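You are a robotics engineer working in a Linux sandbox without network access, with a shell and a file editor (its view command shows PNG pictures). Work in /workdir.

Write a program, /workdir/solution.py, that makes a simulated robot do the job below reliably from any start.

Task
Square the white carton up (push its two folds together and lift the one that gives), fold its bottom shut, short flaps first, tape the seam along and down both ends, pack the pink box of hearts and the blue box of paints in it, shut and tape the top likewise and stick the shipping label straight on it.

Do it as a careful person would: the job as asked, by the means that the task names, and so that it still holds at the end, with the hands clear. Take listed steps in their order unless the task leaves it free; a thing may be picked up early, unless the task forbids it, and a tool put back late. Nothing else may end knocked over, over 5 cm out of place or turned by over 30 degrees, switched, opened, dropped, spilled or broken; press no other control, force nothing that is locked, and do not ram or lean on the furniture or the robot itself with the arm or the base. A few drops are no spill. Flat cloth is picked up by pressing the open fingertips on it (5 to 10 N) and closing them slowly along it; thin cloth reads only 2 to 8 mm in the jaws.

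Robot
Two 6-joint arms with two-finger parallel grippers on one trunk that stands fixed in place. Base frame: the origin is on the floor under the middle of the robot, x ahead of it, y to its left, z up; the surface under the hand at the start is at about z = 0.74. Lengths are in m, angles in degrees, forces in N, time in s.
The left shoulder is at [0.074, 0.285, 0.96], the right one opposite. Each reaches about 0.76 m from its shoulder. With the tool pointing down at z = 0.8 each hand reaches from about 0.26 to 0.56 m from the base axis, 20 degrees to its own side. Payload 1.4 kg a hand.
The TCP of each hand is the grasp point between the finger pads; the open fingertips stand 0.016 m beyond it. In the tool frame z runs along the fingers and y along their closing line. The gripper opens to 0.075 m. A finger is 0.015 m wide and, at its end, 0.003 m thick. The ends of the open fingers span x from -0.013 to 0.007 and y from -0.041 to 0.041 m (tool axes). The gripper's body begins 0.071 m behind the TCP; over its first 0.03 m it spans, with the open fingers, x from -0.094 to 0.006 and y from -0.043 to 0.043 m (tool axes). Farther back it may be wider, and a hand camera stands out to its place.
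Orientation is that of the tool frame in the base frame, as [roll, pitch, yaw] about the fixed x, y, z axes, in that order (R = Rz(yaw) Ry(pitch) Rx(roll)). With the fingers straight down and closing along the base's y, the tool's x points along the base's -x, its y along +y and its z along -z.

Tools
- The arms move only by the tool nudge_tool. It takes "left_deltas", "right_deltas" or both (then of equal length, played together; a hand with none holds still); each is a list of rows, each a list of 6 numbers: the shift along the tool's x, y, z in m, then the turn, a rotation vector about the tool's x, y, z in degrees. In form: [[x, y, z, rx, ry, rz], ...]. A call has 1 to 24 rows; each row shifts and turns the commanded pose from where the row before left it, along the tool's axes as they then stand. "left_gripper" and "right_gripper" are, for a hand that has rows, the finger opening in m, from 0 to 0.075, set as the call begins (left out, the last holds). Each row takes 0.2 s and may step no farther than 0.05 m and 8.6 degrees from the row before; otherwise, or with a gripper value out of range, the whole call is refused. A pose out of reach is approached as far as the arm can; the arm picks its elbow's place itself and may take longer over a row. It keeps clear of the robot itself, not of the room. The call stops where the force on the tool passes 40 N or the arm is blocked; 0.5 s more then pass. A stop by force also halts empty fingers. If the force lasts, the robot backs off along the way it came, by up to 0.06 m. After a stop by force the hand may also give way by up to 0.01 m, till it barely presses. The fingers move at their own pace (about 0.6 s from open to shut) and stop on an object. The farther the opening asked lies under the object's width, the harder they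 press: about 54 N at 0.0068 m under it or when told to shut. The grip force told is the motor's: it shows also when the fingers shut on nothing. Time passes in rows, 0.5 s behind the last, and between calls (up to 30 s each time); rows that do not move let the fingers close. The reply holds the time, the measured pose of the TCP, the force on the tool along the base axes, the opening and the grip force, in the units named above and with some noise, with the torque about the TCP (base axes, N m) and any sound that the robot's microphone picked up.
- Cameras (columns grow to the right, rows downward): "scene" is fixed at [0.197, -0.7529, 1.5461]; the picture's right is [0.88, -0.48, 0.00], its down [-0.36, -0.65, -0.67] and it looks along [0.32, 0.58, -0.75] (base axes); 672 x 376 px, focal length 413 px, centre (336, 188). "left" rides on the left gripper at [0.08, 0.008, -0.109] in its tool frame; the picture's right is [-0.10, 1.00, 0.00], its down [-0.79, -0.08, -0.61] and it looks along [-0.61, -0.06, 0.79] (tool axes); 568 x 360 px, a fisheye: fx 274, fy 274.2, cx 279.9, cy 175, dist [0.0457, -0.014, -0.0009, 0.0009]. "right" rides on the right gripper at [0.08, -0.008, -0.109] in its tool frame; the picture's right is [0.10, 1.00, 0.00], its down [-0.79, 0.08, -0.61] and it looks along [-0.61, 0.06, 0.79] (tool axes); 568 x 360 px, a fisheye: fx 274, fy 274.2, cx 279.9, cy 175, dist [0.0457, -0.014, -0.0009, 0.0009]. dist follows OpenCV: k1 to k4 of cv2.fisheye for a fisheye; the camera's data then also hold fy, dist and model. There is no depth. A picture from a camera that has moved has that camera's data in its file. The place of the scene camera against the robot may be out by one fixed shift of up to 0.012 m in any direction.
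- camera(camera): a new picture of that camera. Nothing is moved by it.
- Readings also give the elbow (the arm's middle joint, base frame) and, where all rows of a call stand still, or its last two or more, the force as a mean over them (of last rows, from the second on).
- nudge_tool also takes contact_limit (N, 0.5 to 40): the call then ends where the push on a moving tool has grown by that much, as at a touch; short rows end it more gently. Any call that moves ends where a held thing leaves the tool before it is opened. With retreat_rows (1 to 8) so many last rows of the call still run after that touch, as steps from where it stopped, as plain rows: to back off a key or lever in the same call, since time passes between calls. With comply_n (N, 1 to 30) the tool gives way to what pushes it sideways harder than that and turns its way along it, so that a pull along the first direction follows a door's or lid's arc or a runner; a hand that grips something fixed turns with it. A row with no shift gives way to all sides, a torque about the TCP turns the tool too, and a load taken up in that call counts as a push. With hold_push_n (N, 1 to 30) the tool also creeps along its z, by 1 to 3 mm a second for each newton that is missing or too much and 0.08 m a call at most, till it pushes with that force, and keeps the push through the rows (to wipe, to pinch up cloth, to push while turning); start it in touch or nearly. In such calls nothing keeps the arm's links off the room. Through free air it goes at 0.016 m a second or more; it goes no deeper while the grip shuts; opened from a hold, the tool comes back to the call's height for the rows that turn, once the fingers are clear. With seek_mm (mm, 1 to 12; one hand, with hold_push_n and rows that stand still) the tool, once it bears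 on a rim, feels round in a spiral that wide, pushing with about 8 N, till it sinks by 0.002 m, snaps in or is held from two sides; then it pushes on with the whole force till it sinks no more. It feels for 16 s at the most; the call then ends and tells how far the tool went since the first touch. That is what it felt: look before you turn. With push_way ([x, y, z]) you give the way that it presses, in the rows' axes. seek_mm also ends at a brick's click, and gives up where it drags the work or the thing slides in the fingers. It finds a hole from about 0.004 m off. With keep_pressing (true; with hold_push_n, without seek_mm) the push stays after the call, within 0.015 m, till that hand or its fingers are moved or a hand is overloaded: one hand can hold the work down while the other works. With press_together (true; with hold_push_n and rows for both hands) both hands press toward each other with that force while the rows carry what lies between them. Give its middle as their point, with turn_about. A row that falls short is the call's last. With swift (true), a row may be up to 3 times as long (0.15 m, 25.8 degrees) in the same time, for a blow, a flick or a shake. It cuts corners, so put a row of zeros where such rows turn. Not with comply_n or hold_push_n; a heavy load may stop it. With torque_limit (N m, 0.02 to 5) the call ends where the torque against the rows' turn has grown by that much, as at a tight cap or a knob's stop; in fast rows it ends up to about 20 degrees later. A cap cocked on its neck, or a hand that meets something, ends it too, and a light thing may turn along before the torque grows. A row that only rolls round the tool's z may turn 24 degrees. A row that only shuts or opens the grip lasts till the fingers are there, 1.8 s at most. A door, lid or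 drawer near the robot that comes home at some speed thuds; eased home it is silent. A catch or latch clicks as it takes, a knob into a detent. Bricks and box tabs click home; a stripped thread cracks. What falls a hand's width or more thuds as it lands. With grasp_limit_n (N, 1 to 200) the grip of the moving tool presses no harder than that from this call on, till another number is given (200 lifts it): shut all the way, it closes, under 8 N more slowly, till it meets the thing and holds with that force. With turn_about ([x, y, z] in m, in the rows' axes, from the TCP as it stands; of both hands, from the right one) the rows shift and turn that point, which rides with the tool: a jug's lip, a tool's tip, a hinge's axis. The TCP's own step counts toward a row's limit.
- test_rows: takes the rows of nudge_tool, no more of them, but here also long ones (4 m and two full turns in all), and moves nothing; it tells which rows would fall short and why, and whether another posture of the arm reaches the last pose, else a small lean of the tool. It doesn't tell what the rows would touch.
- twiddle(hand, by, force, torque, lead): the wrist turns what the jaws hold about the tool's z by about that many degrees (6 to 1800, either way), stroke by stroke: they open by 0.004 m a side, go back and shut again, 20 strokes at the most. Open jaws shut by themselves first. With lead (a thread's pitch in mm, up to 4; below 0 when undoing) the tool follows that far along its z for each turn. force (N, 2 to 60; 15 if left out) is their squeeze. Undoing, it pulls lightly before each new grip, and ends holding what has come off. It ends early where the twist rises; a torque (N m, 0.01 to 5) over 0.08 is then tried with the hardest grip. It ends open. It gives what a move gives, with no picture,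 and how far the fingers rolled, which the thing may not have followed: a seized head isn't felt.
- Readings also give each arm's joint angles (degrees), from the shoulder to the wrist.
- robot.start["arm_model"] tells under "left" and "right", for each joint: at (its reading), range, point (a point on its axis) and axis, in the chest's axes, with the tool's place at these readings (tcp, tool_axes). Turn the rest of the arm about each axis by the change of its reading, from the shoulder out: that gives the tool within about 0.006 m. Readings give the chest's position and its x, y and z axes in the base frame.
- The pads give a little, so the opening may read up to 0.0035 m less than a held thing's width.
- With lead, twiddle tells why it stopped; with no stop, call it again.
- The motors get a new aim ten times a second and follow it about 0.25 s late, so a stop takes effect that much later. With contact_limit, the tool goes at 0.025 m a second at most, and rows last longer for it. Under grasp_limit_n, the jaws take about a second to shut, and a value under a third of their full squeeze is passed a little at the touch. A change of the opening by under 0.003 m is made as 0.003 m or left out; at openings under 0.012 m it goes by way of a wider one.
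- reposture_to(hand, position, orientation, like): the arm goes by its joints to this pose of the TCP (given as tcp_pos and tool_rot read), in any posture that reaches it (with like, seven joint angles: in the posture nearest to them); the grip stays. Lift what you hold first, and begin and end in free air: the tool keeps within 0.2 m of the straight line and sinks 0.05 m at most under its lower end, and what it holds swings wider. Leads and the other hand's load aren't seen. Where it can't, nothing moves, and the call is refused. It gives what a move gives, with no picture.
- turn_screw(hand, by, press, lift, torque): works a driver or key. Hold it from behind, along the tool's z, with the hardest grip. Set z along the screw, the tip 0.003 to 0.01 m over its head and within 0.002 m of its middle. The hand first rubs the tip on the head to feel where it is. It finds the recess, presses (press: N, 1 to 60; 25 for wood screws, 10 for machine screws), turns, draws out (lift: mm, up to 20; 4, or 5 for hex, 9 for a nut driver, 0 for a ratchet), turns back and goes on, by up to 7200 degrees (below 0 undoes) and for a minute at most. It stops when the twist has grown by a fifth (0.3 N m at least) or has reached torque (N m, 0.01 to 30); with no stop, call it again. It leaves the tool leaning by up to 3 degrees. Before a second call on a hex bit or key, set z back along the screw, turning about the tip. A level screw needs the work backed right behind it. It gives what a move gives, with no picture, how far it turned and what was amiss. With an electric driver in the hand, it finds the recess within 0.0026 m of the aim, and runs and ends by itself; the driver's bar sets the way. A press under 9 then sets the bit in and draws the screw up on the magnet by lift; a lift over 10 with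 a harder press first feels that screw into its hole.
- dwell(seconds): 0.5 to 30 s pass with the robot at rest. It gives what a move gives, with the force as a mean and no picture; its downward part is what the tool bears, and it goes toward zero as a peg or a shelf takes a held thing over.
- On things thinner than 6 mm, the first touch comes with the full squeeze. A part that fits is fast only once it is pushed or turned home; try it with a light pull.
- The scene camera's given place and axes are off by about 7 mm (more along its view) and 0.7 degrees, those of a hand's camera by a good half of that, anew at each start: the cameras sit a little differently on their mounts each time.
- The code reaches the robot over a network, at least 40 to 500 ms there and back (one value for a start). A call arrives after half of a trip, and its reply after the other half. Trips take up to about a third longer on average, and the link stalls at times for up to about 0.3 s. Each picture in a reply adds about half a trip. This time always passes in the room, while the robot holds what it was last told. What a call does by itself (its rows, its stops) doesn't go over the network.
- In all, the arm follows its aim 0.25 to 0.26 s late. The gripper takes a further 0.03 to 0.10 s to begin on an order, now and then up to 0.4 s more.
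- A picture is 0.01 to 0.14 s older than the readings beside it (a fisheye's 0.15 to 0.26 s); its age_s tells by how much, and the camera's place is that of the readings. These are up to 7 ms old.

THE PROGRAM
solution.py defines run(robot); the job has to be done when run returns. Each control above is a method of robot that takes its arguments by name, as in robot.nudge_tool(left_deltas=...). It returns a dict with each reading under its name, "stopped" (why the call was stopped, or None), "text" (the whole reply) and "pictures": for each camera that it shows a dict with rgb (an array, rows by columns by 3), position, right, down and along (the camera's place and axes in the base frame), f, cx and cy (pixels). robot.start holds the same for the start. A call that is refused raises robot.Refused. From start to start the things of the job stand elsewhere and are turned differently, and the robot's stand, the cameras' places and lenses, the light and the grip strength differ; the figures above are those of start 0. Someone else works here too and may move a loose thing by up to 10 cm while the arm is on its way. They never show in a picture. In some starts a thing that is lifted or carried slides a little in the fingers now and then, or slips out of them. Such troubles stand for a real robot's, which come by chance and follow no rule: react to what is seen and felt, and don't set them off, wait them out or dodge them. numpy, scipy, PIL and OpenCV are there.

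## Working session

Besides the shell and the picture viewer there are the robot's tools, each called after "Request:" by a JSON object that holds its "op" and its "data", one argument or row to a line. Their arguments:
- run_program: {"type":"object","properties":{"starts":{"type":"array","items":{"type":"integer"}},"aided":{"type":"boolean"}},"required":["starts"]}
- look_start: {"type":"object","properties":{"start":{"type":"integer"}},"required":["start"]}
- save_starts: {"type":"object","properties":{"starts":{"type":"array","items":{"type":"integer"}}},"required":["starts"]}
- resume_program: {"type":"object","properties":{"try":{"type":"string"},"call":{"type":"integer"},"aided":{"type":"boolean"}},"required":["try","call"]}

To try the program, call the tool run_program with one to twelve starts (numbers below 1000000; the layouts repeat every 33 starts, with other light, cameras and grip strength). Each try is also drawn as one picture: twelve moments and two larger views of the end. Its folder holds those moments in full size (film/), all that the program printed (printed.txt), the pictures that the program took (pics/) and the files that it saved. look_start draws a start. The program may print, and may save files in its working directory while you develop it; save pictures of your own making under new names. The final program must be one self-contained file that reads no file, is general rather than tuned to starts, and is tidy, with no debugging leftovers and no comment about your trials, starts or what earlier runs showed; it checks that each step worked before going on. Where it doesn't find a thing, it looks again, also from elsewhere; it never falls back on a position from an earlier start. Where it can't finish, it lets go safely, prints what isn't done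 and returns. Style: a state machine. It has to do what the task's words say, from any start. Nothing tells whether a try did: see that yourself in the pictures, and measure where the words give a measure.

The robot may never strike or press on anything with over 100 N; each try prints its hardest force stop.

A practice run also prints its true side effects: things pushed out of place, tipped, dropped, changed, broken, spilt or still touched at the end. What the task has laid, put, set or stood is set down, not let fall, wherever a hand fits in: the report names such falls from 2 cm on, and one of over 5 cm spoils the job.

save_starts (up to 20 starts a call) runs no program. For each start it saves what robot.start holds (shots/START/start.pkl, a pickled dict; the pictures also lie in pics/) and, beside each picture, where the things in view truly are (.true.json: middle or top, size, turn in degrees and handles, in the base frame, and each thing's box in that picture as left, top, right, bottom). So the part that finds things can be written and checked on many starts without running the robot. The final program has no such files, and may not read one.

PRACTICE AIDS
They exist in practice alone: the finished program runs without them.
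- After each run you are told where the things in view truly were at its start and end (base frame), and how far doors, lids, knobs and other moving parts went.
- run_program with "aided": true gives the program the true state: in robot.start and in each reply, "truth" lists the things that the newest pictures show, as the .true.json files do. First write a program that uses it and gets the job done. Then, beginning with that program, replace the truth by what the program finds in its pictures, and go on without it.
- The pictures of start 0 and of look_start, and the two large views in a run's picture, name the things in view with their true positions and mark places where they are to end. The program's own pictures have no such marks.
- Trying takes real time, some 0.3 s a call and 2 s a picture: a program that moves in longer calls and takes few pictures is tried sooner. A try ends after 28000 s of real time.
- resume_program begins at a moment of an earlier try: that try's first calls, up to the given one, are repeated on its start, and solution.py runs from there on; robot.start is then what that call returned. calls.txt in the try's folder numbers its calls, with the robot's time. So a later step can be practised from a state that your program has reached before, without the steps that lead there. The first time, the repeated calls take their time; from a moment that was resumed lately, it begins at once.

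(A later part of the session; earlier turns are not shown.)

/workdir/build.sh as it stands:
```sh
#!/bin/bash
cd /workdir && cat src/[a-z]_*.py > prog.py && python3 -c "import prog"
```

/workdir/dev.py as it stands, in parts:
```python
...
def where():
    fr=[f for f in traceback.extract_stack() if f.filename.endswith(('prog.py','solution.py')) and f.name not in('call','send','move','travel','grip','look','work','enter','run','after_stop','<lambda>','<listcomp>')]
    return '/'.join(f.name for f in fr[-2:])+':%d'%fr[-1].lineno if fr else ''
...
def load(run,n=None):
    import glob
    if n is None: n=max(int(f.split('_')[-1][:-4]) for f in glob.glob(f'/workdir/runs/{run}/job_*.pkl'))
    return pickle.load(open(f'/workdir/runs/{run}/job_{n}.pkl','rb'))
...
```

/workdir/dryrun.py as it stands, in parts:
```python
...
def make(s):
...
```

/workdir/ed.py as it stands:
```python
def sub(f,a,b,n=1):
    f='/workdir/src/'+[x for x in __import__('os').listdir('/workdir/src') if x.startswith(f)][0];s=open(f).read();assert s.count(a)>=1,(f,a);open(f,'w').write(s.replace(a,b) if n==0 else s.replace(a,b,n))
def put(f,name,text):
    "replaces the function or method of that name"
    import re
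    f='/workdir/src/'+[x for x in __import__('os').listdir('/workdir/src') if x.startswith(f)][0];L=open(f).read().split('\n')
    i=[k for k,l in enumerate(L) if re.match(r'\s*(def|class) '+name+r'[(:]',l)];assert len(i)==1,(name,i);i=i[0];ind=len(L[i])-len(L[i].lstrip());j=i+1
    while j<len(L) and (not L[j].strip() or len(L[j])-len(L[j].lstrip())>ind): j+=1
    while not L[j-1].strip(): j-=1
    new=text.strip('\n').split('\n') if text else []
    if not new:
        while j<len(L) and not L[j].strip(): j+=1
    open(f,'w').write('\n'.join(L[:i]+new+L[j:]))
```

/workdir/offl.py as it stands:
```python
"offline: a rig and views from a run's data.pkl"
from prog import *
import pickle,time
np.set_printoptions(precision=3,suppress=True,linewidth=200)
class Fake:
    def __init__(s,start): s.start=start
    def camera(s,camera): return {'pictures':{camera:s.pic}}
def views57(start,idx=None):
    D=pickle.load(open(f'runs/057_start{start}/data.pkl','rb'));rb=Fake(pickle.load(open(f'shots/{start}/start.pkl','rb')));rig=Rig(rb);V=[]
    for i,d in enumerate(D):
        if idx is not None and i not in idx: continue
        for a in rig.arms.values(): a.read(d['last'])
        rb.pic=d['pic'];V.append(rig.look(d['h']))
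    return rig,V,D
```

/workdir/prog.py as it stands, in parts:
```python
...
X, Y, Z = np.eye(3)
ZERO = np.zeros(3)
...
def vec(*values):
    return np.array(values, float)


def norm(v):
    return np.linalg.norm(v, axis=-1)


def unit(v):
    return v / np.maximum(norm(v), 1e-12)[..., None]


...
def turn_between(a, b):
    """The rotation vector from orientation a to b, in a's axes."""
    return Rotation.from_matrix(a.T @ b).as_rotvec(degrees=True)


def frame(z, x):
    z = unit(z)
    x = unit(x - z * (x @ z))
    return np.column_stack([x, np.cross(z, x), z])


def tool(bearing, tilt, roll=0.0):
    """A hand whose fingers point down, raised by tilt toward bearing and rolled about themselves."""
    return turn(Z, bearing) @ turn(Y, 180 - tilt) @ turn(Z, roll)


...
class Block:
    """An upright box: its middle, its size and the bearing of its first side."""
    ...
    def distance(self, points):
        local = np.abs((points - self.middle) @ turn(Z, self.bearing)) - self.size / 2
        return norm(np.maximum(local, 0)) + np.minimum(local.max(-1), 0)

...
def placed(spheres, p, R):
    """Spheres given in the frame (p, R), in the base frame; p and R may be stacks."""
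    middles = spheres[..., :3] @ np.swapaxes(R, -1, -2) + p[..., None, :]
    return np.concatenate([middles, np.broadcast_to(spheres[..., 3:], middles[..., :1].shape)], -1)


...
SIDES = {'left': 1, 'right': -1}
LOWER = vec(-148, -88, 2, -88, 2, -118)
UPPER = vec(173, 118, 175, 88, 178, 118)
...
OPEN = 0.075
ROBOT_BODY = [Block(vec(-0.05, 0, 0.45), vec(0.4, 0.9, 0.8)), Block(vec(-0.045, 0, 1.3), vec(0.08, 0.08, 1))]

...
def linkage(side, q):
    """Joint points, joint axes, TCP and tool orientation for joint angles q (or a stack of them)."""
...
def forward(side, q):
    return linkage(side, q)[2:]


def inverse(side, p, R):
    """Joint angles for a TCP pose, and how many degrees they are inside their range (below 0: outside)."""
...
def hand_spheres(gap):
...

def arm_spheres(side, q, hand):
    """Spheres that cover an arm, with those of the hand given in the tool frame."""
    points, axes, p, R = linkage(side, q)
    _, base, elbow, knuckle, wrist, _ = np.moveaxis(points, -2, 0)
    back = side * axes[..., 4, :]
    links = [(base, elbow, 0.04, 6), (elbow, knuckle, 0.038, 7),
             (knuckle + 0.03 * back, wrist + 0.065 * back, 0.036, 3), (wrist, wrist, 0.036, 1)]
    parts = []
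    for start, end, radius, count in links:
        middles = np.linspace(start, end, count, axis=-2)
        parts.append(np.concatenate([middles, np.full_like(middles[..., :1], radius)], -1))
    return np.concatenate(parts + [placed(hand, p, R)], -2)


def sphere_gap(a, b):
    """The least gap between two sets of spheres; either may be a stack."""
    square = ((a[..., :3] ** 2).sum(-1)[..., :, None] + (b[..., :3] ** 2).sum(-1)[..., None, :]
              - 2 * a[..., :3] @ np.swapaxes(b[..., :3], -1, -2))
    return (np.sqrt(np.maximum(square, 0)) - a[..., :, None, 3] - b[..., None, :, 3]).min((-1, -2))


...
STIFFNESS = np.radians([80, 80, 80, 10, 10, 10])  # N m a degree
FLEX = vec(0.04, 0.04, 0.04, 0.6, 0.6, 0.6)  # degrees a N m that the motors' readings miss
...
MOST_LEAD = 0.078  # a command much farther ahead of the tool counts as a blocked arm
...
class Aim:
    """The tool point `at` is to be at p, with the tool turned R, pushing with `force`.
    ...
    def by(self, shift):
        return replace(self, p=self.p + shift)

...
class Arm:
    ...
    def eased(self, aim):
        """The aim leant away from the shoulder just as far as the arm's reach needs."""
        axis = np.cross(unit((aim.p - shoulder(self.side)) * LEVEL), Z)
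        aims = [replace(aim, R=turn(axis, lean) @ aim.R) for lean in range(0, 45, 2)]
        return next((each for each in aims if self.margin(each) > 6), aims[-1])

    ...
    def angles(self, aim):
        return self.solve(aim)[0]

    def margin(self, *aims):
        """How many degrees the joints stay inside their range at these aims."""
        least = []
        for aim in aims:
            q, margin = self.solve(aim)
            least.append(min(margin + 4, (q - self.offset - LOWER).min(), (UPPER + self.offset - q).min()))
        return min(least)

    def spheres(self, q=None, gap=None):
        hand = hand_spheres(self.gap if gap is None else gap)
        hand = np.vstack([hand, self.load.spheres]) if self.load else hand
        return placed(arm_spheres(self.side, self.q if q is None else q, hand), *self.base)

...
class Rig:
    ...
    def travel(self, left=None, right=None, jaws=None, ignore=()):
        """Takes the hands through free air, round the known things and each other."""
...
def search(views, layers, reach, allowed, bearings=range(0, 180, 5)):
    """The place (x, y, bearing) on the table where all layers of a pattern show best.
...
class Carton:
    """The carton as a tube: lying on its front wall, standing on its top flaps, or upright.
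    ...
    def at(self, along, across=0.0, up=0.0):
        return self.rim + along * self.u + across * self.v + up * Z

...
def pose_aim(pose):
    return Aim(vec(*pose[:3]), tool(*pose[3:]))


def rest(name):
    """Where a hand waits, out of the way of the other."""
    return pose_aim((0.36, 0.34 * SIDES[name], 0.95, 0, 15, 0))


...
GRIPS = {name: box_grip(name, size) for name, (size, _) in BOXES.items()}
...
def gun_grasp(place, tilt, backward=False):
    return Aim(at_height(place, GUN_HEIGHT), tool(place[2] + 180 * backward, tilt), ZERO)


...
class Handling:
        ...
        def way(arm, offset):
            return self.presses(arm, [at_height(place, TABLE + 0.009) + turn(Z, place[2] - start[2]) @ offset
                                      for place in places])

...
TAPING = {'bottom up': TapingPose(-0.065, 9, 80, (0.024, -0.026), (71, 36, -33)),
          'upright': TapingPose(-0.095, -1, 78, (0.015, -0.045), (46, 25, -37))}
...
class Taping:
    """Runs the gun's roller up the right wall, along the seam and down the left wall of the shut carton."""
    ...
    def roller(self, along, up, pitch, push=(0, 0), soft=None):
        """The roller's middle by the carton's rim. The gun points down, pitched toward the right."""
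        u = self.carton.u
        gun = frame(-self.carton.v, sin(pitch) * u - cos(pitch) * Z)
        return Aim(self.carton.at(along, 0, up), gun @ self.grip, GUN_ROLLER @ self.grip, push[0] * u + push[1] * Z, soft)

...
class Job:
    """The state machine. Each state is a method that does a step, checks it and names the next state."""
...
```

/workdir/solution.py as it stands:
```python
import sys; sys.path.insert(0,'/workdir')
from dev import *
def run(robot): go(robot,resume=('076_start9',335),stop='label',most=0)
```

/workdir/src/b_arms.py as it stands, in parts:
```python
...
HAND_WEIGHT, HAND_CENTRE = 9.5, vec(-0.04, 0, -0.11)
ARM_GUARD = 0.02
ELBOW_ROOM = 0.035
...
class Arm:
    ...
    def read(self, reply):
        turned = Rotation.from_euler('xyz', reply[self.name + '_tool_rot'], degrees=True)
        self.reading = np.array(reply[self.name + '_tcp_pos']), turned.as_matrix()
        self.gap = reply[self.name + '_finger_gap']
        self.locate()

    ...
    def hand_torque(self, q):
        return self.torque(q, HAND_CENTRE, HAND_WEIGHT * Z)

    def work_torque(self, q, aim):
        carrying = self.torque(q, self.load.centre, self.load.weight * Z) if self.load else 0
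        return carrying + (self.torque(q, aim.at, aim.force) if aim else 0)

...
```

```bash
cd /workdir && cat > x2.py <<'E'
from prog import *
import pickle,re
def rows(way): return [[*map(float, R.T @ (p2 - p)), *map(float, turn_between(R, R2))] for (p, R), (p2, R2) in zip(way, way[1:])]
def go(robot,**k):
    job=Job(robot);rig=job.rig;rig.travel(pose_aim((0.34,0.45,0.98,25,40,0)),rest('right'),jaws={'left':0.04,'right':0.022});L,R=rig.left,rig.right;rnd=np.random.default_rng(1);out=[]
    def probe(kind,qL,qR):
        "lists of postures"
        w={a.name+'_deltas':rows([a.command]+[forward(a.side,q) for q in qs]) for a,qs in((L,qL),(R,qR))}
        try: t=robot.test_rows(**w)['text']
        except robot.Refused as e: t='REF '+str(e)
        out.append((kind,np.array(qL),np.array(qR),t))
    l0,r0=(inverse(a.side,*a.command)[0] for a in(L,R))
    n=0
    while n<260:
        st='upright' if rnd.random()<0.7 else 'bottom up'
        c=Carton(st,vec(rnd.uniform(0.39,0.45),TAPING[st].y+rnd.uniform(-0.03,0.03),-90,90,90,90,90,90));job.scene.carton=c;T=Taping(job.scene)
        if n<170:
            aR=T.roller(rnd.uniform(-0.12,-0.08),rnd.uniform(-0.06,0.015),rnd.uniform(62,85))
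            aL=Aim(c.at(rnd.uniform(-0.06,0.06),rnd.uniform(-0.06,0.05),-rnd.uniform(0.02,0.12)),tool(-90+rnd.uniform(20,90),rnd.uniform(10,50),rnd.uniform(-70,20)))
        else:
            P=vec(rnd.uniform(0.3,0.5),rnd.uniform(-0.15,0.15),rnd.uniform(0.8,1.0))
            aR=Aim(P,tool(rnd.uniform(0,100),rnd.uniform(0,70),rnd.uniform(-100,100)));aL=Aim(P+rnd.normal(size=3)*0.03,tool(-rnd.uniform(0,100),rnd.uniform(0,70),rnd.uniform(-100,100)))
        aL0=aL.by(vec(0,0.07,0.17) if n<170 else vec(0,0.2,0.03));aL0=L.eased(aL0)
        if min(R.margin(aR),L.margin(aL,aL0))<3: continue
        qr,q0,q1=R.angles(aR),L.angles(aL0),L.angles(aL)
        g=sphere_gap(L.spheres(np.linspace(q0,q1,16),0.04),R.spheres(qr,0.022))
        if g[0]<0.06 or g.min()>0.02 or sphere_gap(L.spheres(np.linspace(l0,q0,8),0.04),R.spheres(qr,0.022)).min()<0.05: continue
        probe('arms',[l0]*4+list(np.linspace(l0,q0,5)[1:])+list(np.linspace(q0,q1,17)[1:]),list(np.linspace(r0,qr,5)[1:])+[qr]*20);n+=1
    n=0
    while n<160:
        q=rnd.uniform(LOWER+vec(60,30,20,5,10,5),UPPER-vec(60,30,10,5,10,5));s=R.spheres(np.linspace(r0,q,24));lo=s[:,6:]
        g=np.min([(b.distance(lo[...,:3])-lo[...,3]).min(-1) for b in ROBOT_BODY],0);p=forward(-1,q)[0]
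        if g.min()>0.06 or (lo[...,2]-lo[...,3]).min()<0.75 or sphere_gap(s,L.spheres()).min()<0.06 or p[0]<-0.05: continue
        probe('body',[l0]*24,list(np.linspace(r0,q,25)[1:]));n+=1
    pickle.dump(out,open('probe.pkl','wb'));print(out[0][3][:600]);print(out[-1][3][:600])
E
M=x2 ./rs; cat solution.py
```

```text
import sys; sys.path.insert(0,'/workdir')
from x2 import *
def run(robot): go(robot,)
```

Request:
{"op": "run_program", "data": {
  "starts": [9]
}}

```text
start 9: the program ran to its end; ended at 76 s after 421 calls; force stops 0; side effects: none; picture: runs/083_start9/film.png
truly, at the start (base frame, m): pink box of hearts middle [0.503, 0.27, 0.76], turned 41.0 degrees; white carton inside top [0.473, -0.012, 0.813], turned -112.0 degrees; blue box of paints middle [0.37, 0.251, 0.757], turned -12.0 degrees; shipping label middle [0.655, 0.244, 0.815], turned -65.0 degrees; white carton back bottom flap middle [0.381, -0.126, 0.751], turned to 0.0 degrees (shut 90.0, open 0.0); white carton right bottom flap middle [0.374, -0.155, 0.744], turned to -0.0 degrees (shut 90.0, open 0.0); white carton front bottom flap middle [0.434, 0.004, 0.742], turned to 0.0 degrees (shut 90.0, open 0.0); white carton left bottom flap middle [0.449, 0.03, 0.748], turned to 0.0 degrees (shut 90.0, open 0.0); white carton back wall middle [0.461, -0.158, 0.751], turned to 178.0 degrees (shut 90.0, open 0.0); white carton right wall middle [0.45, -0.187, 0.744], turned to 2.0 degrees (shut 90.0, open 0.0); white carton left wall middle [0.526, -0.001, 0.748], turned to 2.0 degrees (shut 90.0, open 0.0); white carton back top flap middle [0.541, -0.191, 0.751], turned to 0.0 degrees (shut 90.0, open 0.0); white carton right top flap middle [0.526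, -0.217, 0.744], turned to -0.0 degrees (shut 90.0, open 0.0); white carton front top flap middle [0.594, -0.061, 0.742], turned to 0.0 degrees (shut 90.0, open 0.0); white carton left top flap middle [0.602, -0.032, 0.748], turned to 0.0 degrees (shut 90.0, open 0.0); label feeder middle [0.685, 0.258, 0.777], turned -65.0 degrees
truly, at the end (base frame, m): pink box of hearts middle [0.503, 0.27, 0.76], turned 41.0 degrees; white carton inside top [0.473, -0.012, 0.813], turned -112.0 degrees; blue box of paints middle [0.37, 0.251, 0.757], turned -12.0 degrees; shipping label middle [0.655, 0.244, 0.815], turned -65.0 degrees; white carton right wall middle [0.45, -0.187, 0.744], turned to 2.0 degrees (shut 90.0, open 0.0); red tape gun middle [0.516, -0.443, 0.769], turned 7.0 degrees; white carton right bottom flap middle [0.374, -0.155, 0.744], turned to -0.0 degrees (shut 90.0, open 0.0); white carton back wall middle [0.461, -0.158, 0.751], turned to 178.0 degrees (shut 90.0, open 0.0); white carton back bottom flap middle [0.381, -0.126, 0.751], turned to 0.0 degrees (shut 90.0, open 0.0); white carton right top flap middle [0.526, -0.217, 0.744], turned to -0.0 degrees (shut 90.0, open 0.0); white carton back top flap middle [0.541, -0.191, 0.751], turned to 0.0 degrees (shut 90.0, open 0.0); white carton front bottom flap middle [0.434, 0.004, 0.742], turned to 0.0 degrees (shut 90.0, open 0.0); white carton front top flap middle [0.594, -0.061, 0.742], turned to 0.0 degrees (shut 90.0, open 0.0); white carton left wall middle [0.526, -0.001, 0.748], turned to 2.0 degrees (shut 90.0, open 0.0); white carton left bottom flap middle [0.449, 0.03, 0.748], turned to 0.0 degrees (shut 90.0, open 0.0); white carton left top flap middle [0.602, -0.032, 0.748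], turned to 0.0 degrees (shut 90.0, open 0.0)
truly, parts that move: white carton back bottom flap turns from 90 (shut) to 0 (open) degrees: 0 at the start, 0 to 0 on the way, 0 at the end; white carton right bottom flap turns from 90 (shut) to 0 (open) degrees: -0 at the start, -0 to -0 on the way, -0 at the end; white carton front bottom flap turns from 90 (shut) to 0 (open) degrees: 0 at the start, 0 to 0 on the way, 0 at the end; white carton left bottom flap turns from 90 (shut) to 0 (open) degrees: 0 at the start, 0 to 0 on the way, 0 at the end; white carton back wall turns from 90 (shut) to 0 (open) degrees: 178 at the start, 178 to 178 on the way, 178 at the end; white carton right wall turns from 90 (shut) to 0 (open) degrees: 2 at the start, 2 to 2 on the way, 2 at the end; white carton left wall turns from 90 (shut) to 0 (open) degrees: 2 at the start, 2 to 2 on the way, 2 at the end; white carton back top flap turns from 90 (shut) to 0 (open) degrees: 0 at the start, 0 to 0 on the way, 0 at the end
left hand would fall short: row 18, 19, 20, 21, 22, 23, 24 (row 18: the arm would meet the other arm; short by 0.013 m and 0.0 degrees; another posture of the arm reaches the last pose)
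every row is in reach
```

```bash
cd /workdir && cat > t15.py <<'E'
from prog import *
import pickle,re,collections
P=pickle.load(open('runs/083_start9/probe.pkl','rb'))
print(collections.Counter((k,re.sub(r'[\d.]+|, ','',t)[:110]) for k,_,_,t in P).most_common(12))
names=['up']*6+['fore']*7+['mot']*3+['wr']+['body']*3+['rail']*4+['rod']*4+['cam']+(['tip']*5+['root']*2+['fin']*7+['fin2']*3+['car']*3)*2
res=collections.defaultdict(list)
for k,qL,qR,t in P:
    m=re.search(r'\(row (\d+): the arm would meet the (other arm|robot)',t)
    if k=='arms':
        if not m or 'other' not in m[2]: continue
        i=int(m[1])-1;sh=float(re.search(r'short by ([\d.]+)',t)[1]);d=norm(forward(1,qL[i])[0]-forward(1,qL[i-1])[0])
        if d<1e-4: continue
        q=qL[i]+(qL[i-1]-qL[i])*0.5
        a=arm_spheres(1,q,hand_spheres(0.04));b=arm_spheres(-1,qR[i],hand_spheres(0.022));G=norm(a[:,None,:3]-b[None,:,:3])-a[:,None,3]-b[None,:,3]
        u,v=np.unravel_index(G.argmin(),G.shape);res[names[u],names[v]].append(round(G.min()*1e3))
    elif m:
        i=int(m[1])-1;s=arm_spheres(-1,qR[i],hand_spheres(0.022))[6:];G=np.array([b.distance(s[:,:3])-s[:,3] for b in ROBOT_BODY]);u,v=np.unravel_index(G.argmin(),G.shape)
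        res['B',int(u),m[2]].append((round(G.min()*1e3),names[v+6],(s[v,:3]*100).round().astype(int).tolist()))
for k,v in sorted(res.items(),key=lambda kv:-len(kv[1])): print(k,sorted(v)[::-1][:22])
E
python3 t15.py
```

```text
[(('arms', 'left hand would fall short: row  (row : the arm would meet the other arm; short by  m and  degrees; another po'), 145), (('arms', 'every row is in reach'), 111), (('body', "right hand would fall short: row  (row : the arm would meet the robot's body; short by  m and  degrees; no cle"), 93), (('body', 'every row is in reach'), 61), (('body', "right hand would fall short: row  (row : the arm would meet the robot's body; short by  m and  degrees; anothe"), 6), (('arms', "right hand would fall short: row  (row : the arm would meet the robot's body; short by  m and  degrees; no cle"), 3), (('arms', "left hand would fall short: row  (row : the arm would meet the robot's body; short by  m and  degrees; no clea"), 1)]
('up', 'mot') [65, 63, 61, 59, 58, 57, 55, 53, 53, 51, 51, 50, 49, 49, 49, 49, 49, 48, 48, 48, 48, 47]
('B', 0, 'robot') [(77, 'tip', [21, -27, 91]), (58, 'tip', [15, -22, 92]), (53, 'tip', [4, -37, 91]), (52, 'tip', [19, -31, 89]), (50, 'tip', [1, -19, 91]), (47, 'tip', [16, -34, 90]), (47, 'tip', [16, -39, 90]), (40, 'tip', [18, -25, 89]), (40, 'tip', [11, -24, 90]), (18, 'tip', [10, -15, 88]), (18, 'fin', [17, 6, 87]), (16, 'tip', [8, -19, 87]), (16, 'car', [17, -43, 88]), (15, 'fin', [15, 1, 87]), (13, 'tip', [16, -5, 87]), (12, 'tip', [16, -40, 87]), (12, 'car', [18, -37, 84]), (11, 'tip', [17, -23, 83]), (10, 'tip', [17, -35, 83]), (9, 'tip', [17, -20, 85]), (9, 'tip', [17, -27, 85]), (9, 'tip', [16, -21, 86])]
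('B', 1, 'robot') [(52, 'tip', [5, 1, 150]), (52, 'tip', [5, 0, 152]), (45, 'cam', [5, -7, 151]), (44, 'car', [5, -8, 144]), (43, 'rail', [5, -6, 156]), (36, 'mot', [0, -11, 143]), (34, 'rail', [4, -6, 157]), (34, 'mot', [0, -11, 150]), (34, 'car', [-10, -9, 155]), (31, 'rail', [2, -8, 153]), (29, 'tip', [1, -7, 147]), (29, 'mot', [3, -9, 149]), (29, 'fore', [6, -4, 141]), (26, 'mot', [3, -9, 149]), (22, 'fore', [6, 4, 134]), (17, 'body', [5, -3, 140]), (16, 'mot', [-6, -9, 150]), (14, 'tip', [1, -5, 147]), (13, 'mot', [0, -9, 150]), (9, 'car', [3, -2, 147]), (-2, 'mot', [0, -7, 140]), (-2, 'mot', [-3, -7, 145])]
('fore', 'fore') [54, 54, 49, 49, 47, 47, 45, 43, 41, 40, 38, 29]
('car', 'car') [-7, -8, -8, -9, -18, -18, -19, -22, -26, -33, -35]
('up', 'fore') [66, 59, 55, 51, 48, 40, 33]
('cam', 'cam') [24, 24, 23, 16, 7, 3, -22]
('cam', 'fore') [64, 62, 59, 52, 39]
('mot', 'mot') [6, 4, -12, -17]
('cam', 'body') [-10, -16, -32]
('fore', 'up') [57, 39]
('mot', 'cam') [-13, -15]
('rail', 'car') [-19, -24]
('rail', 'fin') [-8, -16]
('fin', 'car') [-9, -21]
('tip', 'fin2') [-14]
('cam', 'car') [-12]
('car', 'fin') [-2]
('fin2', 'rail') [-23]
('root', 'car') [-27]
('car', 'mot') [0]
('body', 'car') [-39]
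('body', 'mot') [-5]
('car', 'fin2') [6]
('car', 'body') [-41]
('car', 'tip') [-17]
('rail', 'tip') [-18]
('mot', 'car') [-15]
('cam', 'mot') [-10]
```

```bash
cd /workdir && cat > t16.py <<'E'
from prog import *
import pickle,re,collections
from scipy.optimize import minimize
P=pickle.load(open('runs/083_start9/probe.pkl','rb'))
names=['up0','up0','up1','up1','up2','up3','f0','f1','f1','f2','f2','f3','f4','m0','m1','m2','wr']+['body']*3+['hand']*4+['rod']*4+['cam']+['hand']*40
keys=sorted(set(names),key=names.index);ix=np.array([keys.index(n) for n in names]);D=[];Yl=[]
for k,qL,qR,t in P:
    if k!='arms' or 'body' in t: continue
    m=re.search(r'\(row (\d+): the arm would meet the other',t);i=int(m[1])-1 if m else 24
    for j,y in [(i,1)]*(i<24)+[(i-1,0),(i-2,0)]:
        a=arm_spheres(1,qL[j],hand_spheres(0.04));b=arm_spheres(-1,qR[j],hand_spheres(0.022));G=norm(a[:,None,:3]-b[None,:,:3])-a[:,None,3]-b[None,:,3]
        M=np.full((len(keys),)*2,9.);np.minimum.at(M,(ix[:,None],ix[None,:]),G);D.append(M*1e3);Yl.append(y)
D=np.array(D);Yl=np.array(Yl)
def gap(r,s=2.0): 
    G=(D-r[:,None]-r[None,:]).reshape(len(D),-1);m=G.min(1);return m-s*np.log(np.exp(-(G-m[:,None])/s).sum(1))
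def loss(r):
    g=gap(r);return (np.where(Yl,3*np.logaddexp(0,g/3),np.logaddexp(0,-g/3))).sum()+2e-3*((r-10)**2).sum()
r=minimize(loss,np.full(len(keys),10.),method='L-BFGS-B').x;print(dict(zip(keys,r.round().tolist())));g=gap(r,1e-3)
print('blocked, gap',np.sort(g[Yl==1])[::-1][:14].round(),'free',np.sort(g[Yl==0])[:14].round())
E
python3 t16.py
```

```text
{'up0': 10.0, 'up1': 2.0, 'up2': 17.0, 'up3': 11.0, 'f0': 10.0, 'f1': 35.0, 'f2': 18.0, 'f3': 13.0, 'f4': 18.0, 'm0': -1.0, 'm1': -7.0, 'm2': 1.0, 'wr': 1.0, 'body': -21.0, 'hand': -15.0, 'rod': -13.0, 'cam': -9.0}
blocked, gap [34. 24. 15. 10. 10.  8.  8.  8.  8.  7.  7.  6.  6.  6.] free [-33. -25. -22. -20. -20. -19. -18. -17. -17. -16. -15. -15. -15. -14.]
```

```bash
cd /workdir && cat > t16.py <<'E'
from prog import *
import pickle,re,collections
from scipy.optimize import minimize
P=pickle.load(open('runs/083_start9/probe.pkl','rb'));QL=[];QR=[];Yl=[]
for k,qL,qR,t in P:
    if k!='arms' or 'body' in t: continue
    m=re.search(r'\(row (\d+): the arm would meet the other',t);i=int(m[1])-1 if m else 24
    for j,y in [(i,1)]*(i<24)+[(i-1,0),(i-2,0)]: QL.append(qL[j]);QR.append(qR[j]);Yl.append(y)
QL,QR,Yl=map(np.array,(QL,QR,Yl))
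def sph(side,q,hand,w):
    points,axes,p,R=linkage(side,q);_,base,elbow,knuckle,wrist,_=np.moveaxis(points,-2,0);back=side*axes[...,4,:]
    d=unit(knuckle-elbow);up=np.cross(d,axes[...,2,:]);hump=elbow+w[0]*d+w[1]*up
    links=[(base,elbow,w[2],6),(hump,knuckle,w[3],6),(knuckle+0.03*back,wrist+0.065*back,w[4],3),(wrist,wrist,w[4],1)];parts=[]
    for s,e,r,c in links:
        m=np.linspace(s,e,c,axis=-2);parts.append(np.concatenate([m,np.full_like(m[...,:1],r)],-1))
    return np.concatenate(parts+[placed(hand[::2]+[0,0,0,w[5]],p,R)],-2)
hl,hr=hand_spheres(0.04),hand_spheres(0.022)
def gap(w): return sphere_gap(sph(1,QL,hl,w/1e3),sph(-1,QR,hr,w/1e3))*1e3
def loss(w):
    g=gap(w);return (np.where(Yl,3*np.logaddexp(0,g/3),np.logaddexp(0,-g/3))).sum()
w=minimize(loss,[70,45,50,50,36,-8],method='Nelder-Mead',options=dict(maxfev=500,initial_simplex=np.vstack([[70,45,50,50,36,-8],[70,45,50,50,36,-8]+np.diag([30,15,8,8,8,8])]))).x;print(w.round(),loss(w));g=gap(w)
print('blocked, gap',np.sort(g[Yl==1])[::-1][:14].round(),'free',np.sort(g[Yl==0])[:14].round())
E
time python3 t16.py
```

```text
[51. 79. 34. 52. 38. -8.] 489.05638957297975
blocked, gap [27. 24. 18. 17. 15. 14. 12. 10.  8.  8.  7.  6.  6.  6.] free [-15. -13. -13. -13. -13. -11. -11. -10. -10.  -9.  -9.  -8.  -8.  -8.]
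real	0m4.828s
user	0m4.542s
sys	0m0.488s
```

```bash
cd /workdir && python3 - <<'E'
s=open('t16.py').read()
s=s.replace("""    links=[(base,elbow,w[2],6),(hump,knuckle,w[3],6),(knuckle+0.03*back,wrist+0.065*back,w[4],3),(wrist,wrist,w[4],1)];parts=[]""","""    links=[(base,elbow,w[2],5),(elbow,elbow,w[6],1),(hump,knuckle+w[7]*up,np.linspace(w[3],w[8],6)[:,None],6),(knuckle+0.03*back,wrist+0.065*back,w[4],3),(wrist,wrist,w[4],1)];parts=[]""").replace("np.full_like(m[...,:1],r)","np.zeros_like(m[...,:1])+r")
s=s[:s.index('w=minimize')]+"""
best=None
for x0 in ([50,70,36,50,38,-8,45,0,45],[20,55,45,55,38,-8,55,10,45],[80,45,50,50,38,-8,45,0,50]):
    r=minimize(loss,x0,method='Nelder-Mead',options=dict(maxfev=900,initial_simplex=np.vstack([x0,x0+np.diag([30,15,8,8,8,8,10,10,8])])));w=r.x;print(w.round(),loss(w));g=gap(w)
    print('blocked, gap',np.sort(g[Yl==1])[::-1][:14].round(),'free',np.sort(g[Yl==0])[:14].round())
"""
open('t16.py','w').write(s)
E
python3 t16.py; ls t1[0-4].py t4.py; head -c 2500 t14.py
```

```text
[57. 75.  5. 56. 38. -8. 28. 17. 57.] 450.6858417049891
blocked, gap [23. 22. 17. 17. 15. 14. 12. 10.  7.  6.  6.  6.  5.  5.] free [-15. -13. -13. -10.  -9.  -9.  -8.  -8.  -8.  -8.  -8.  -7.  -7.  -7.]
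[56. 76. 18. 55. 38. -8. 29. 15. 57.] 450.1246603839842
blocked, gap [24. 22. 17. 17. 15. 14. 12. 10.  7.  6.  6.  5.  5.  5.] free [-15. -13. -13. -10.  -9.  -9.  -8.  -8.  -8.  -8.  -7.  -7.  -7.  -7.]
[75. 54. 32. 61. 38. -8. 39.  3. 53.] 467.4827278907395
blocked, gap [34. 22. 18. 16. 15. 14. 12. 10.  7.  6.  6.  6.  6.  5.] free [-15. -15. -13. -10. -10.  -9.  -9.  -9.  -8.  -8.  -8.  -8.  -8.  -7.]
t10.py
t11.py
t12.py
t13.py
t14.py
t4.py
from ov import *
def T(run,ns,st,state,spread):
    V={v.n:v for v in views(run)};g=[V[n] for n in ns];c=Carton(st,vec(*state));r=np.random.default_rng(1)
    for col in('white','card'):
        o=f'{run} {ns[0]} {col}'
        for d in ((0,0,0,0),(0.015,-0.015,4,-6),(-0.02,0.01,-5,8),(0.05,0.05,20,0),(0,0.06,0,-30)):
            f=prog.fit(c.shape,c.state+np.r_[d,0,0,0,0],spread,g,col);o+=f' | {f.support:.2f} {((f.state-c.state)[:4]*[1e3,1e3,1,1]).round().astype(int)}'
        print(o)
a=(0.008,0.008,3,10,.1,.1,.1,.1);b=(0.012,0.012,5,8,4,4,4,4)
T('066_start9',[108,109,110],'lying',(0.43,0.025,-91,27,0,0,0,0),a)
T('067_start9',[126,127,128],'lying',(0.433,0.005,-90,85,0,0,0,0),a)
T('068_start9',[147,148,149],'bottom up',(0.427,-0.012,-88,83,0,0,0,0),b)
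T('068_start9',[147,151],'bottom up',(0.427,-0.012,-88,83,0,0,0,0),b)
T('068_start9',[158,162,164,166],'bottom up',(0.447,-0.066,-47,64,0,0,0,0),b)
```

```bash
cd /workdir && python3 - <<'E'
from ed import *
put('a','arm_spheres','''def arm_spheres(side, q, hand):
    """Spheres that cover an arm, with those of the hand given in the tool frame."""
    points, axes, p, R = linkage(side, q)
    _, base, elbow, knuckle, wrist, _ = np.moveaxis(points, -2, 0)
    back, fore = side * axes[..., 4, :], unit(knuckle - elbow)
    up = np.cross(fore, axes[..., 2, :])
    links = [(base, elbow, 0.04, 6), (elbow + 0.055 * fore + 0.072 * up, knuckle + 0.012 * up, 0.055, 6),
             (knuckle + 0.03 * back, wrist + 0.065 * back, 0.037, 3), (wrist, wrist, 0.037, 1)]
    parts = []
    for start, end, radius, count in links:
        middles = np.linspace(start, end, count, axis=-2)
        parts.append(np.concatenate([middles, np.full_like(middles[..., :1], radius)], -1))
    return np.concatenate(parts + [placed(hand, p, R)], -2)
''')
sub('a',"ROBOT_BODY = [Block(vec(-0.05, 0, 0.45), vec(0.4, 0.9, 0.8)), Block(vec(-0.045, 0, 1.3), vec(0.08, 0.08, 1))]",
"""ROBOT_BODY = [Block(vec(-0.05, 0, 0.45), vec(0.4, 0.9, 0.8)), Block(vec(-0.045, 0, 1.3), vec(0.14, 0.14, 1)),
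              *(Block(vec(0.06, 0.3 * side, 0.8), vec(0.19, 0.2, 0.3)) for side in SIDES.values())]""")
sub('b','ARM_GUARD = 0.02','ARM_GUARD = 0.01')
E
./build.sh; cat dryrun.py; grep -n "spheres\|rig.arms" src/c_vision.py | head
```

```text
"kinematic dry run over true layouts"
from prog import *
import prog,pickle,lay,sys,time
np.set_printoptions(precision=3,suppress=True,linewidth=200)
F=pickle.load(open('found.pkl','rb'))
def layout(s):
    k=[r for r in F if r.endswith(f'start{s}')]
    if k: return F[k[0]]
    T=lay.load(s);c=T.get('white carton') or dict(centre=[0.47,-0.12,0],yaw=-100);tp={'sheet':vec(*(c['centre']+0.07*heading(c['yaw']))[:2],c['yaw'])}
    for n,k in(('pink box','pink box of hearts'),('blue box','blue box of paints'),('label','shipping label')): tp[n]=vec(*T[k]['centre'][:2],T[k]['yaw']+90)
    g=T.get('red tape gun') or dict(centre=[c['centre'][0]+0.05,c['centre'][1]-0.35,0],yaw=10)
    tp['gun']=vec(*(g['centre']+turn(Z,g['yaw'])@vec(-0.057,-0.016,0))[:2],g['yaw'])
    fr=min(0.35,tp['label'][0]-0.36)
    return tp,(fr,min(0.54,tp['label'][1]+0.35)),Block(vec(fr+0.5,-0.2,TABLE),vec(0.14,0.44,0.54))
class Dry(Rig):
    worst=[]
    def send(s,poses,jaws,**k):
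        for n in poses:
            a=s.arms[n];a.q=a.angles(a.aim);a.p,a.R=a.pose(a.q);a.command=a.reading=(a.p,a.R)
        for n,g in jaws.items(): s.arms[n].gap=max(g,0.05 if k.get('grasp_limit_n')==15 else 0.021*('grasp_limit_n' in k))
        import traceback
        fr=[f for f in traceback.extract_stack() if f.filename.endswith('prog.py') and f.name not in('send','move','travel','grip','go','roll','<genexpr>')][-1]
        for n in poses:
            a=s.arms[n];sp=a.spheres()[6:];o={k:(b.distance(sp[:,:3])-sp[:,3]).min() for k,b in s.obstacles.items() if k not in('carton','sheet')}
            o['table']+=0.012;o['arm']=sphere_gap(a.spheres(),s.other(a).spheres())-0.02
            s.log.append((f'{fr.name}:{fr.lineno}',n[0],a.margin(a.aim),o))
def make(s):
    class R: start=pickle.load(open(f'shots/{s}/start.pkl','rb'))
    job=Job(R);job.rig.__class__=Dry;job.rig.log=[];tp,tb,lf=layout(s);sc=job.scene;sc.front,sc.left_end=tb
    for n,p in tp.items(): sc.note(n,p)
    job.rig.obstacles['leaflet']=lf
    sc.find=lambda n,*a,**k: sc.places[n]
    def measure(e,*a,**k): sc.note_carton(e);return e
    sc.measure=measure
    return job
def report(job,skip=()):
    L=job.rig.log;m=min(L,key=lambda l:l[2]);o=f'margin {m[2]:.0f} {m[1]} {m[0]}'
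    for k in sorted({k for l in L for k in l[3]}):
        c=[l for l in L if k in l[3] and not any(l[0].startswith(a) and k.startswith(b) for a,b in skip)]
        if not c: continue
        m=min(c,key=lambda l:l[3][k])
        if m[3][k]<0.006: o+=f' | {k} {m[3][k]*1e3:.0f} {m[1]} {m[0]}'
    return o
if __name__=='__main__':
  for s in map(int,sys.argv[2:]) if sys.argv[2:] else range(33):
    job=make(s);st='clear_work_place';seq=[];t=time.time()
    try:
        while st and st!=sys.argv[1] and len(seq)<60: seq.append(st);st=job.enter(st)
    except Setback as e: print('SETBACK',st,e)
    P=job.scene.places
    print(s,'%.0fs'%(time.time()-t),seq.count('clear_work_place')-1,seq.count('place_sheet')-1,np.round([job.scene.front,job.scene.left_end],2),*(P[k].round(2) for k in('sheet','pink box','blue box')),report(job,[('pick','pink'),('pick','blue'),('pick','gun'),('let_go','table'),('pick','table')]))
10:    """A picture, its camera, and the spheres of the arms that may hide things in it."""
141:    for arm, part in zip(rig.arms.values(), state[:36].reshape(2, 18)):
191:    for arm in rig.arms.values():
```

```bash
cd /workdir && cat > t17.py <<'E'
from dryrun import *
job=make(9);rig=job.rig;L,R=rig.left,rig.right
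g=GRIPS['gun'].load
def cmd(a,aim):
    q=a.angles(aim);w=a.work_torque(q,aim);lead=w/STIFFNESS;lead*=MOST_LEAD/max(norm(forward(a.side,q+lead)[0]-forward(a.side,q)[0]),MOST_LEAD)
    return q+FLEX*(w+a.hand_torque(q))+lead
hl,hr=hand_spheres(0.04),hand_spheres(0.022)
def score(st,x,w,show=False):
    y,az,slant,pitch,u,v,b,t,r=w;G=gun_grasp(ZERO,slant,True).R;R.load=replace(g,centre=(g.centre-0.029*Z)@G,spheres=placed(g.spheres,-0.029*Z@G,G.T))
    c=Carton(st,vec(x,y,az,90,90,90,90,90));job.scene.carton=c;T=Taping(job.scene);T.grip=G
    early=[T.roller(T.wall+0.02,-0.06,-15),T.roller(T.wall,0.018,-15),T.roller(0.06,0.015,-12),T.roller(-0.005,0.015,5),T.roller(-0.06,0.015,40),T.roller(-0.14,-0.05,26),T.roller(-0.14,0.06,26)]
    late=[T.roller(-0.086,0.015,pitch,(-1.5,-7)),T.roller(-0.12,0.01,pitch,(-1,-5)),T.roller(-T.wall+0.01,-0.052,pitch,(4.5,-1.5))]
    hold=Aim(c.at(u,v),tool(az+b,t,r),force=-12*Z)
    mr,ml=R.margin(*early,*late),L.margin(hold,hold.by(0.03*Z))
    qr=np.array([R.angles(a) for a in late]+[cmd(R,a) for a in late]);ql=[L.angles(hold),cmd(L,hold)]
    sr=arm_spheres(-1,qr,hr);guard=min(sphere_gap(arm_spheres(1,q,hl),sr).min() for q in ql)
    gun=sphere_gap(arm_spheres(1,ql[0],hl),R.spheres(qr[:3],0.022)).min()
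    body=min((b.distance(sr[:,6:,:3])-sr[:,6:,3]).min() for b in ROBOT_BODY)
    terms=vec(mr/3,ml/3,guard/0.012,gun/0.012,body/0.008)
    if show: print(st,x,np.round(w,3),'mR %.0f mL %.0f guard %.0f gun %.0f body %.0f'%(mr,ml,guard*1e3,gun*1e3,body*1e3),'cmd z %.0f'%((forward(1,ql[1])[0]-hold.tcp)[2]*1e3))
    return -np.log(np.exp(-terms).sum())
lo,hi=vec(-0.13,-96,-15,74,-0.04,-0.045,0,0,-90),vec(-0.04,-84,25,85,0.06,0.045,110,38,60)
if __name__=='__main__':
  rnd=np.random.default_rng(0)
  for st in('upright','bottom up'):
    P=TAPING[st];w0=vec(P.y,-91,P.slant,P.pitch,*P.hold_at,*P.hold_turn);score(st,0.428,w0,True)
    for x in(0.37,0.4,0.43):
        m,s=w0.copy(),(hi-lo)/5
        for it in range(14):
            W=np.clip(m+s*rnd.normal(size=(50,9)),lo,hi);W[0]=m;sc=[score(st,x,w) for w in W];e=W[np.argsort(sc)[-8:]];m=e.mean(0);s=0.6*s+0.4*e.std(0)
        score(st,x,m,True)
E
time python3 t17.py
```

```text
upright 0.428 [ -0.095 -91.     -1.     78.      0.015  -0.045  46.     25.    -37.   ] mR 7 mL 37 guard -1 gun 8 body 32 cmd z -55
upright 0.37 [ -0.113 -94.983  -9.513  81.842   0.013  -0.034  11.182  28.893 -63.544] mR 2 mL 44 guard 14 gun 18 body 12 cmd z -54
upright 0.4 [ -0.103 -91.564  -8.039  80.615   0.014  -0.038  21.732  25.326 -68.551] mR 6 mL 41 guard 18 gun 23 body 16 cmd z -55
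upright 0.43 [ -0.082 -89.524   0.996  83.82    0.023  -0.034  32.901  24.503 -58.174] mR 7 mL 35 guard 29 gun 33 body 20 cmd z -57
bottom up 0.428 [ -0.065 -91.      9.     80.      0.024  -0.026  71.     36.    -33.   ] mR 9 mL 45 guard -7 gun 4 body 30 cmd z -61
bottom up 0.37 [ -0.096 -95.942  -1.32   83.901   0.021  -0.005  37.925  29.688 -58.529] mR 8 mL 39 guard 17 gun 22 body 10 cmd z -61
bottom up 0.4 [ -0.083 -94.262   3.649  84.577   0.03   -0.007  38.207  31.891 -54.052] mR 7 mL 36 guard 24 gun 29 body 23 cmd z -63
bottom up 0.43 [ -0.052 -89.78   11.65   83.448   0.029  -0.037  33.438  29.861 -53.431] mR 9 mL 40 guard 31 gun 36 body 25 cmd z -59
real	0m29.345s
user	0m29.473s
sys	0m0.020s
```

```bash
cd /workdir && cat > t18.py <<'E'
from t17 import *
rnd=np.random.default_rng(0);st=sys.argv[1]
cases=[(0.39,-0.012,0.012,3),(0.39,0.012,-0.012,-3),(0.39,0,-0.012,3),(0.39,0,0.012,-3),(0.44,-0.012,-0.012,-3),(0.44,0.012,0.012,3),(0.44,0.012,-0.012,-3),(0.44,-0.01,0.012,-3)]
def tot(w,show=False):
    o=[]
    for x,dx,dy,da in cases:
        v=w[:9].copy();v[0]+=w[9]*(x-0.4)+dy;v[2]+=w[10]*(x-0.4);v[1]=-91+da;o.append(score(st,x+dx,v,show))
    return -np.log(np.exp(-2*np.array(o)).sum())/2
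lo,hi=np.r_[lo,0,0],np.r_[hi,0.8,300];hi[7]=32
m=vec(-0.1,-91,-6,82,0.015,-0.035,25,26,-62,0.5,150) if st=='upright' else vec(-0.08,-91,3,84,0.028,-0.015,36,30,-55,0.6,150);s=(hi-lo)/12
for it in range(14):
    W=np.clip(m+s*rnd.normal(size=(36,11)),lo,hi);W[0]=m;sc=[tot(w) for w in W];e=W[np.argsort(sc)[-7:]];m=e.mean(0);s=0.65*s+0.35*e.std(0)
print(st,m.round(3));tot(m,True)
E
(python3 t18.py upright > a1.txt &  python3 t18.py 'bottom up' > a2.txt; wait); cut -c1-200 a1.txt a2.txt | sed 's/\[.*\] mR/mR/'
```

```text
upright [ -0.13  -92.289  -3.378  78.906   0.009  -0.04   11.081  30.753 -79.067   0.675 165.409]
upright 0.378 mR 4 mL 51 guard 9 gun 10 body -10 cmd z -60
upright 0.402 mR 5 mL 32 guard -2 gun 5 body 38 cmd z -64
upright 0.39 mR 8 mL 39 guard 9 gun 10 body 1 cmd z -62
upright 0.39 mR 1 mL 44 guard 9 gun 10 body 21 cmd z -60
upright 0.428 mR 3 mL 33 guard 17 gun 10 body 49 cmd z -61
upright 0.452 mR 5 mL 36 guard 26 gun 10 body 37 cmd z -62
upright 0.452 mR 4 mL 25 guard 15 gun 10 body 68 cmd z -63
upright 0.43 mR 3 mL 40 guard 31 gun 10 body 43 cmd z -58
bottom up [ -0.103 -91.79    8.298  83.61    0.013  -0.026  36.494  31.823 -61.156   0.669 112.895]
bottom up 0.378 mR 4 mL 50 guard 4 gun 18 body 2 cmd z -61
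bottom up 0.402 mR 5 mL 36 guard 3 gun 16 body 39 cmd z -63
bottom up 0.39 mR 7 mL 40 guard 4 gun 18 body 15 cmd z -63
bottom up 0.39 mR 3 mL 47 guard 12 gun 18 body 18 cmd z -61
bottom up 0.428 mR 5 mL 38 guard 18 gun 18 body 49 cmd z -63
bottom up 0.452 mR 8 mL 39 guard 35 gun 18 body 41 cmd z -63
bottom up 0.452 mR 9 mL 30 guard 20 gun 18 body 69 cmd z -64
bottom up 0.43 mR 6 mL 44 guard 29 gun 18 body 44 cmd z -62
```

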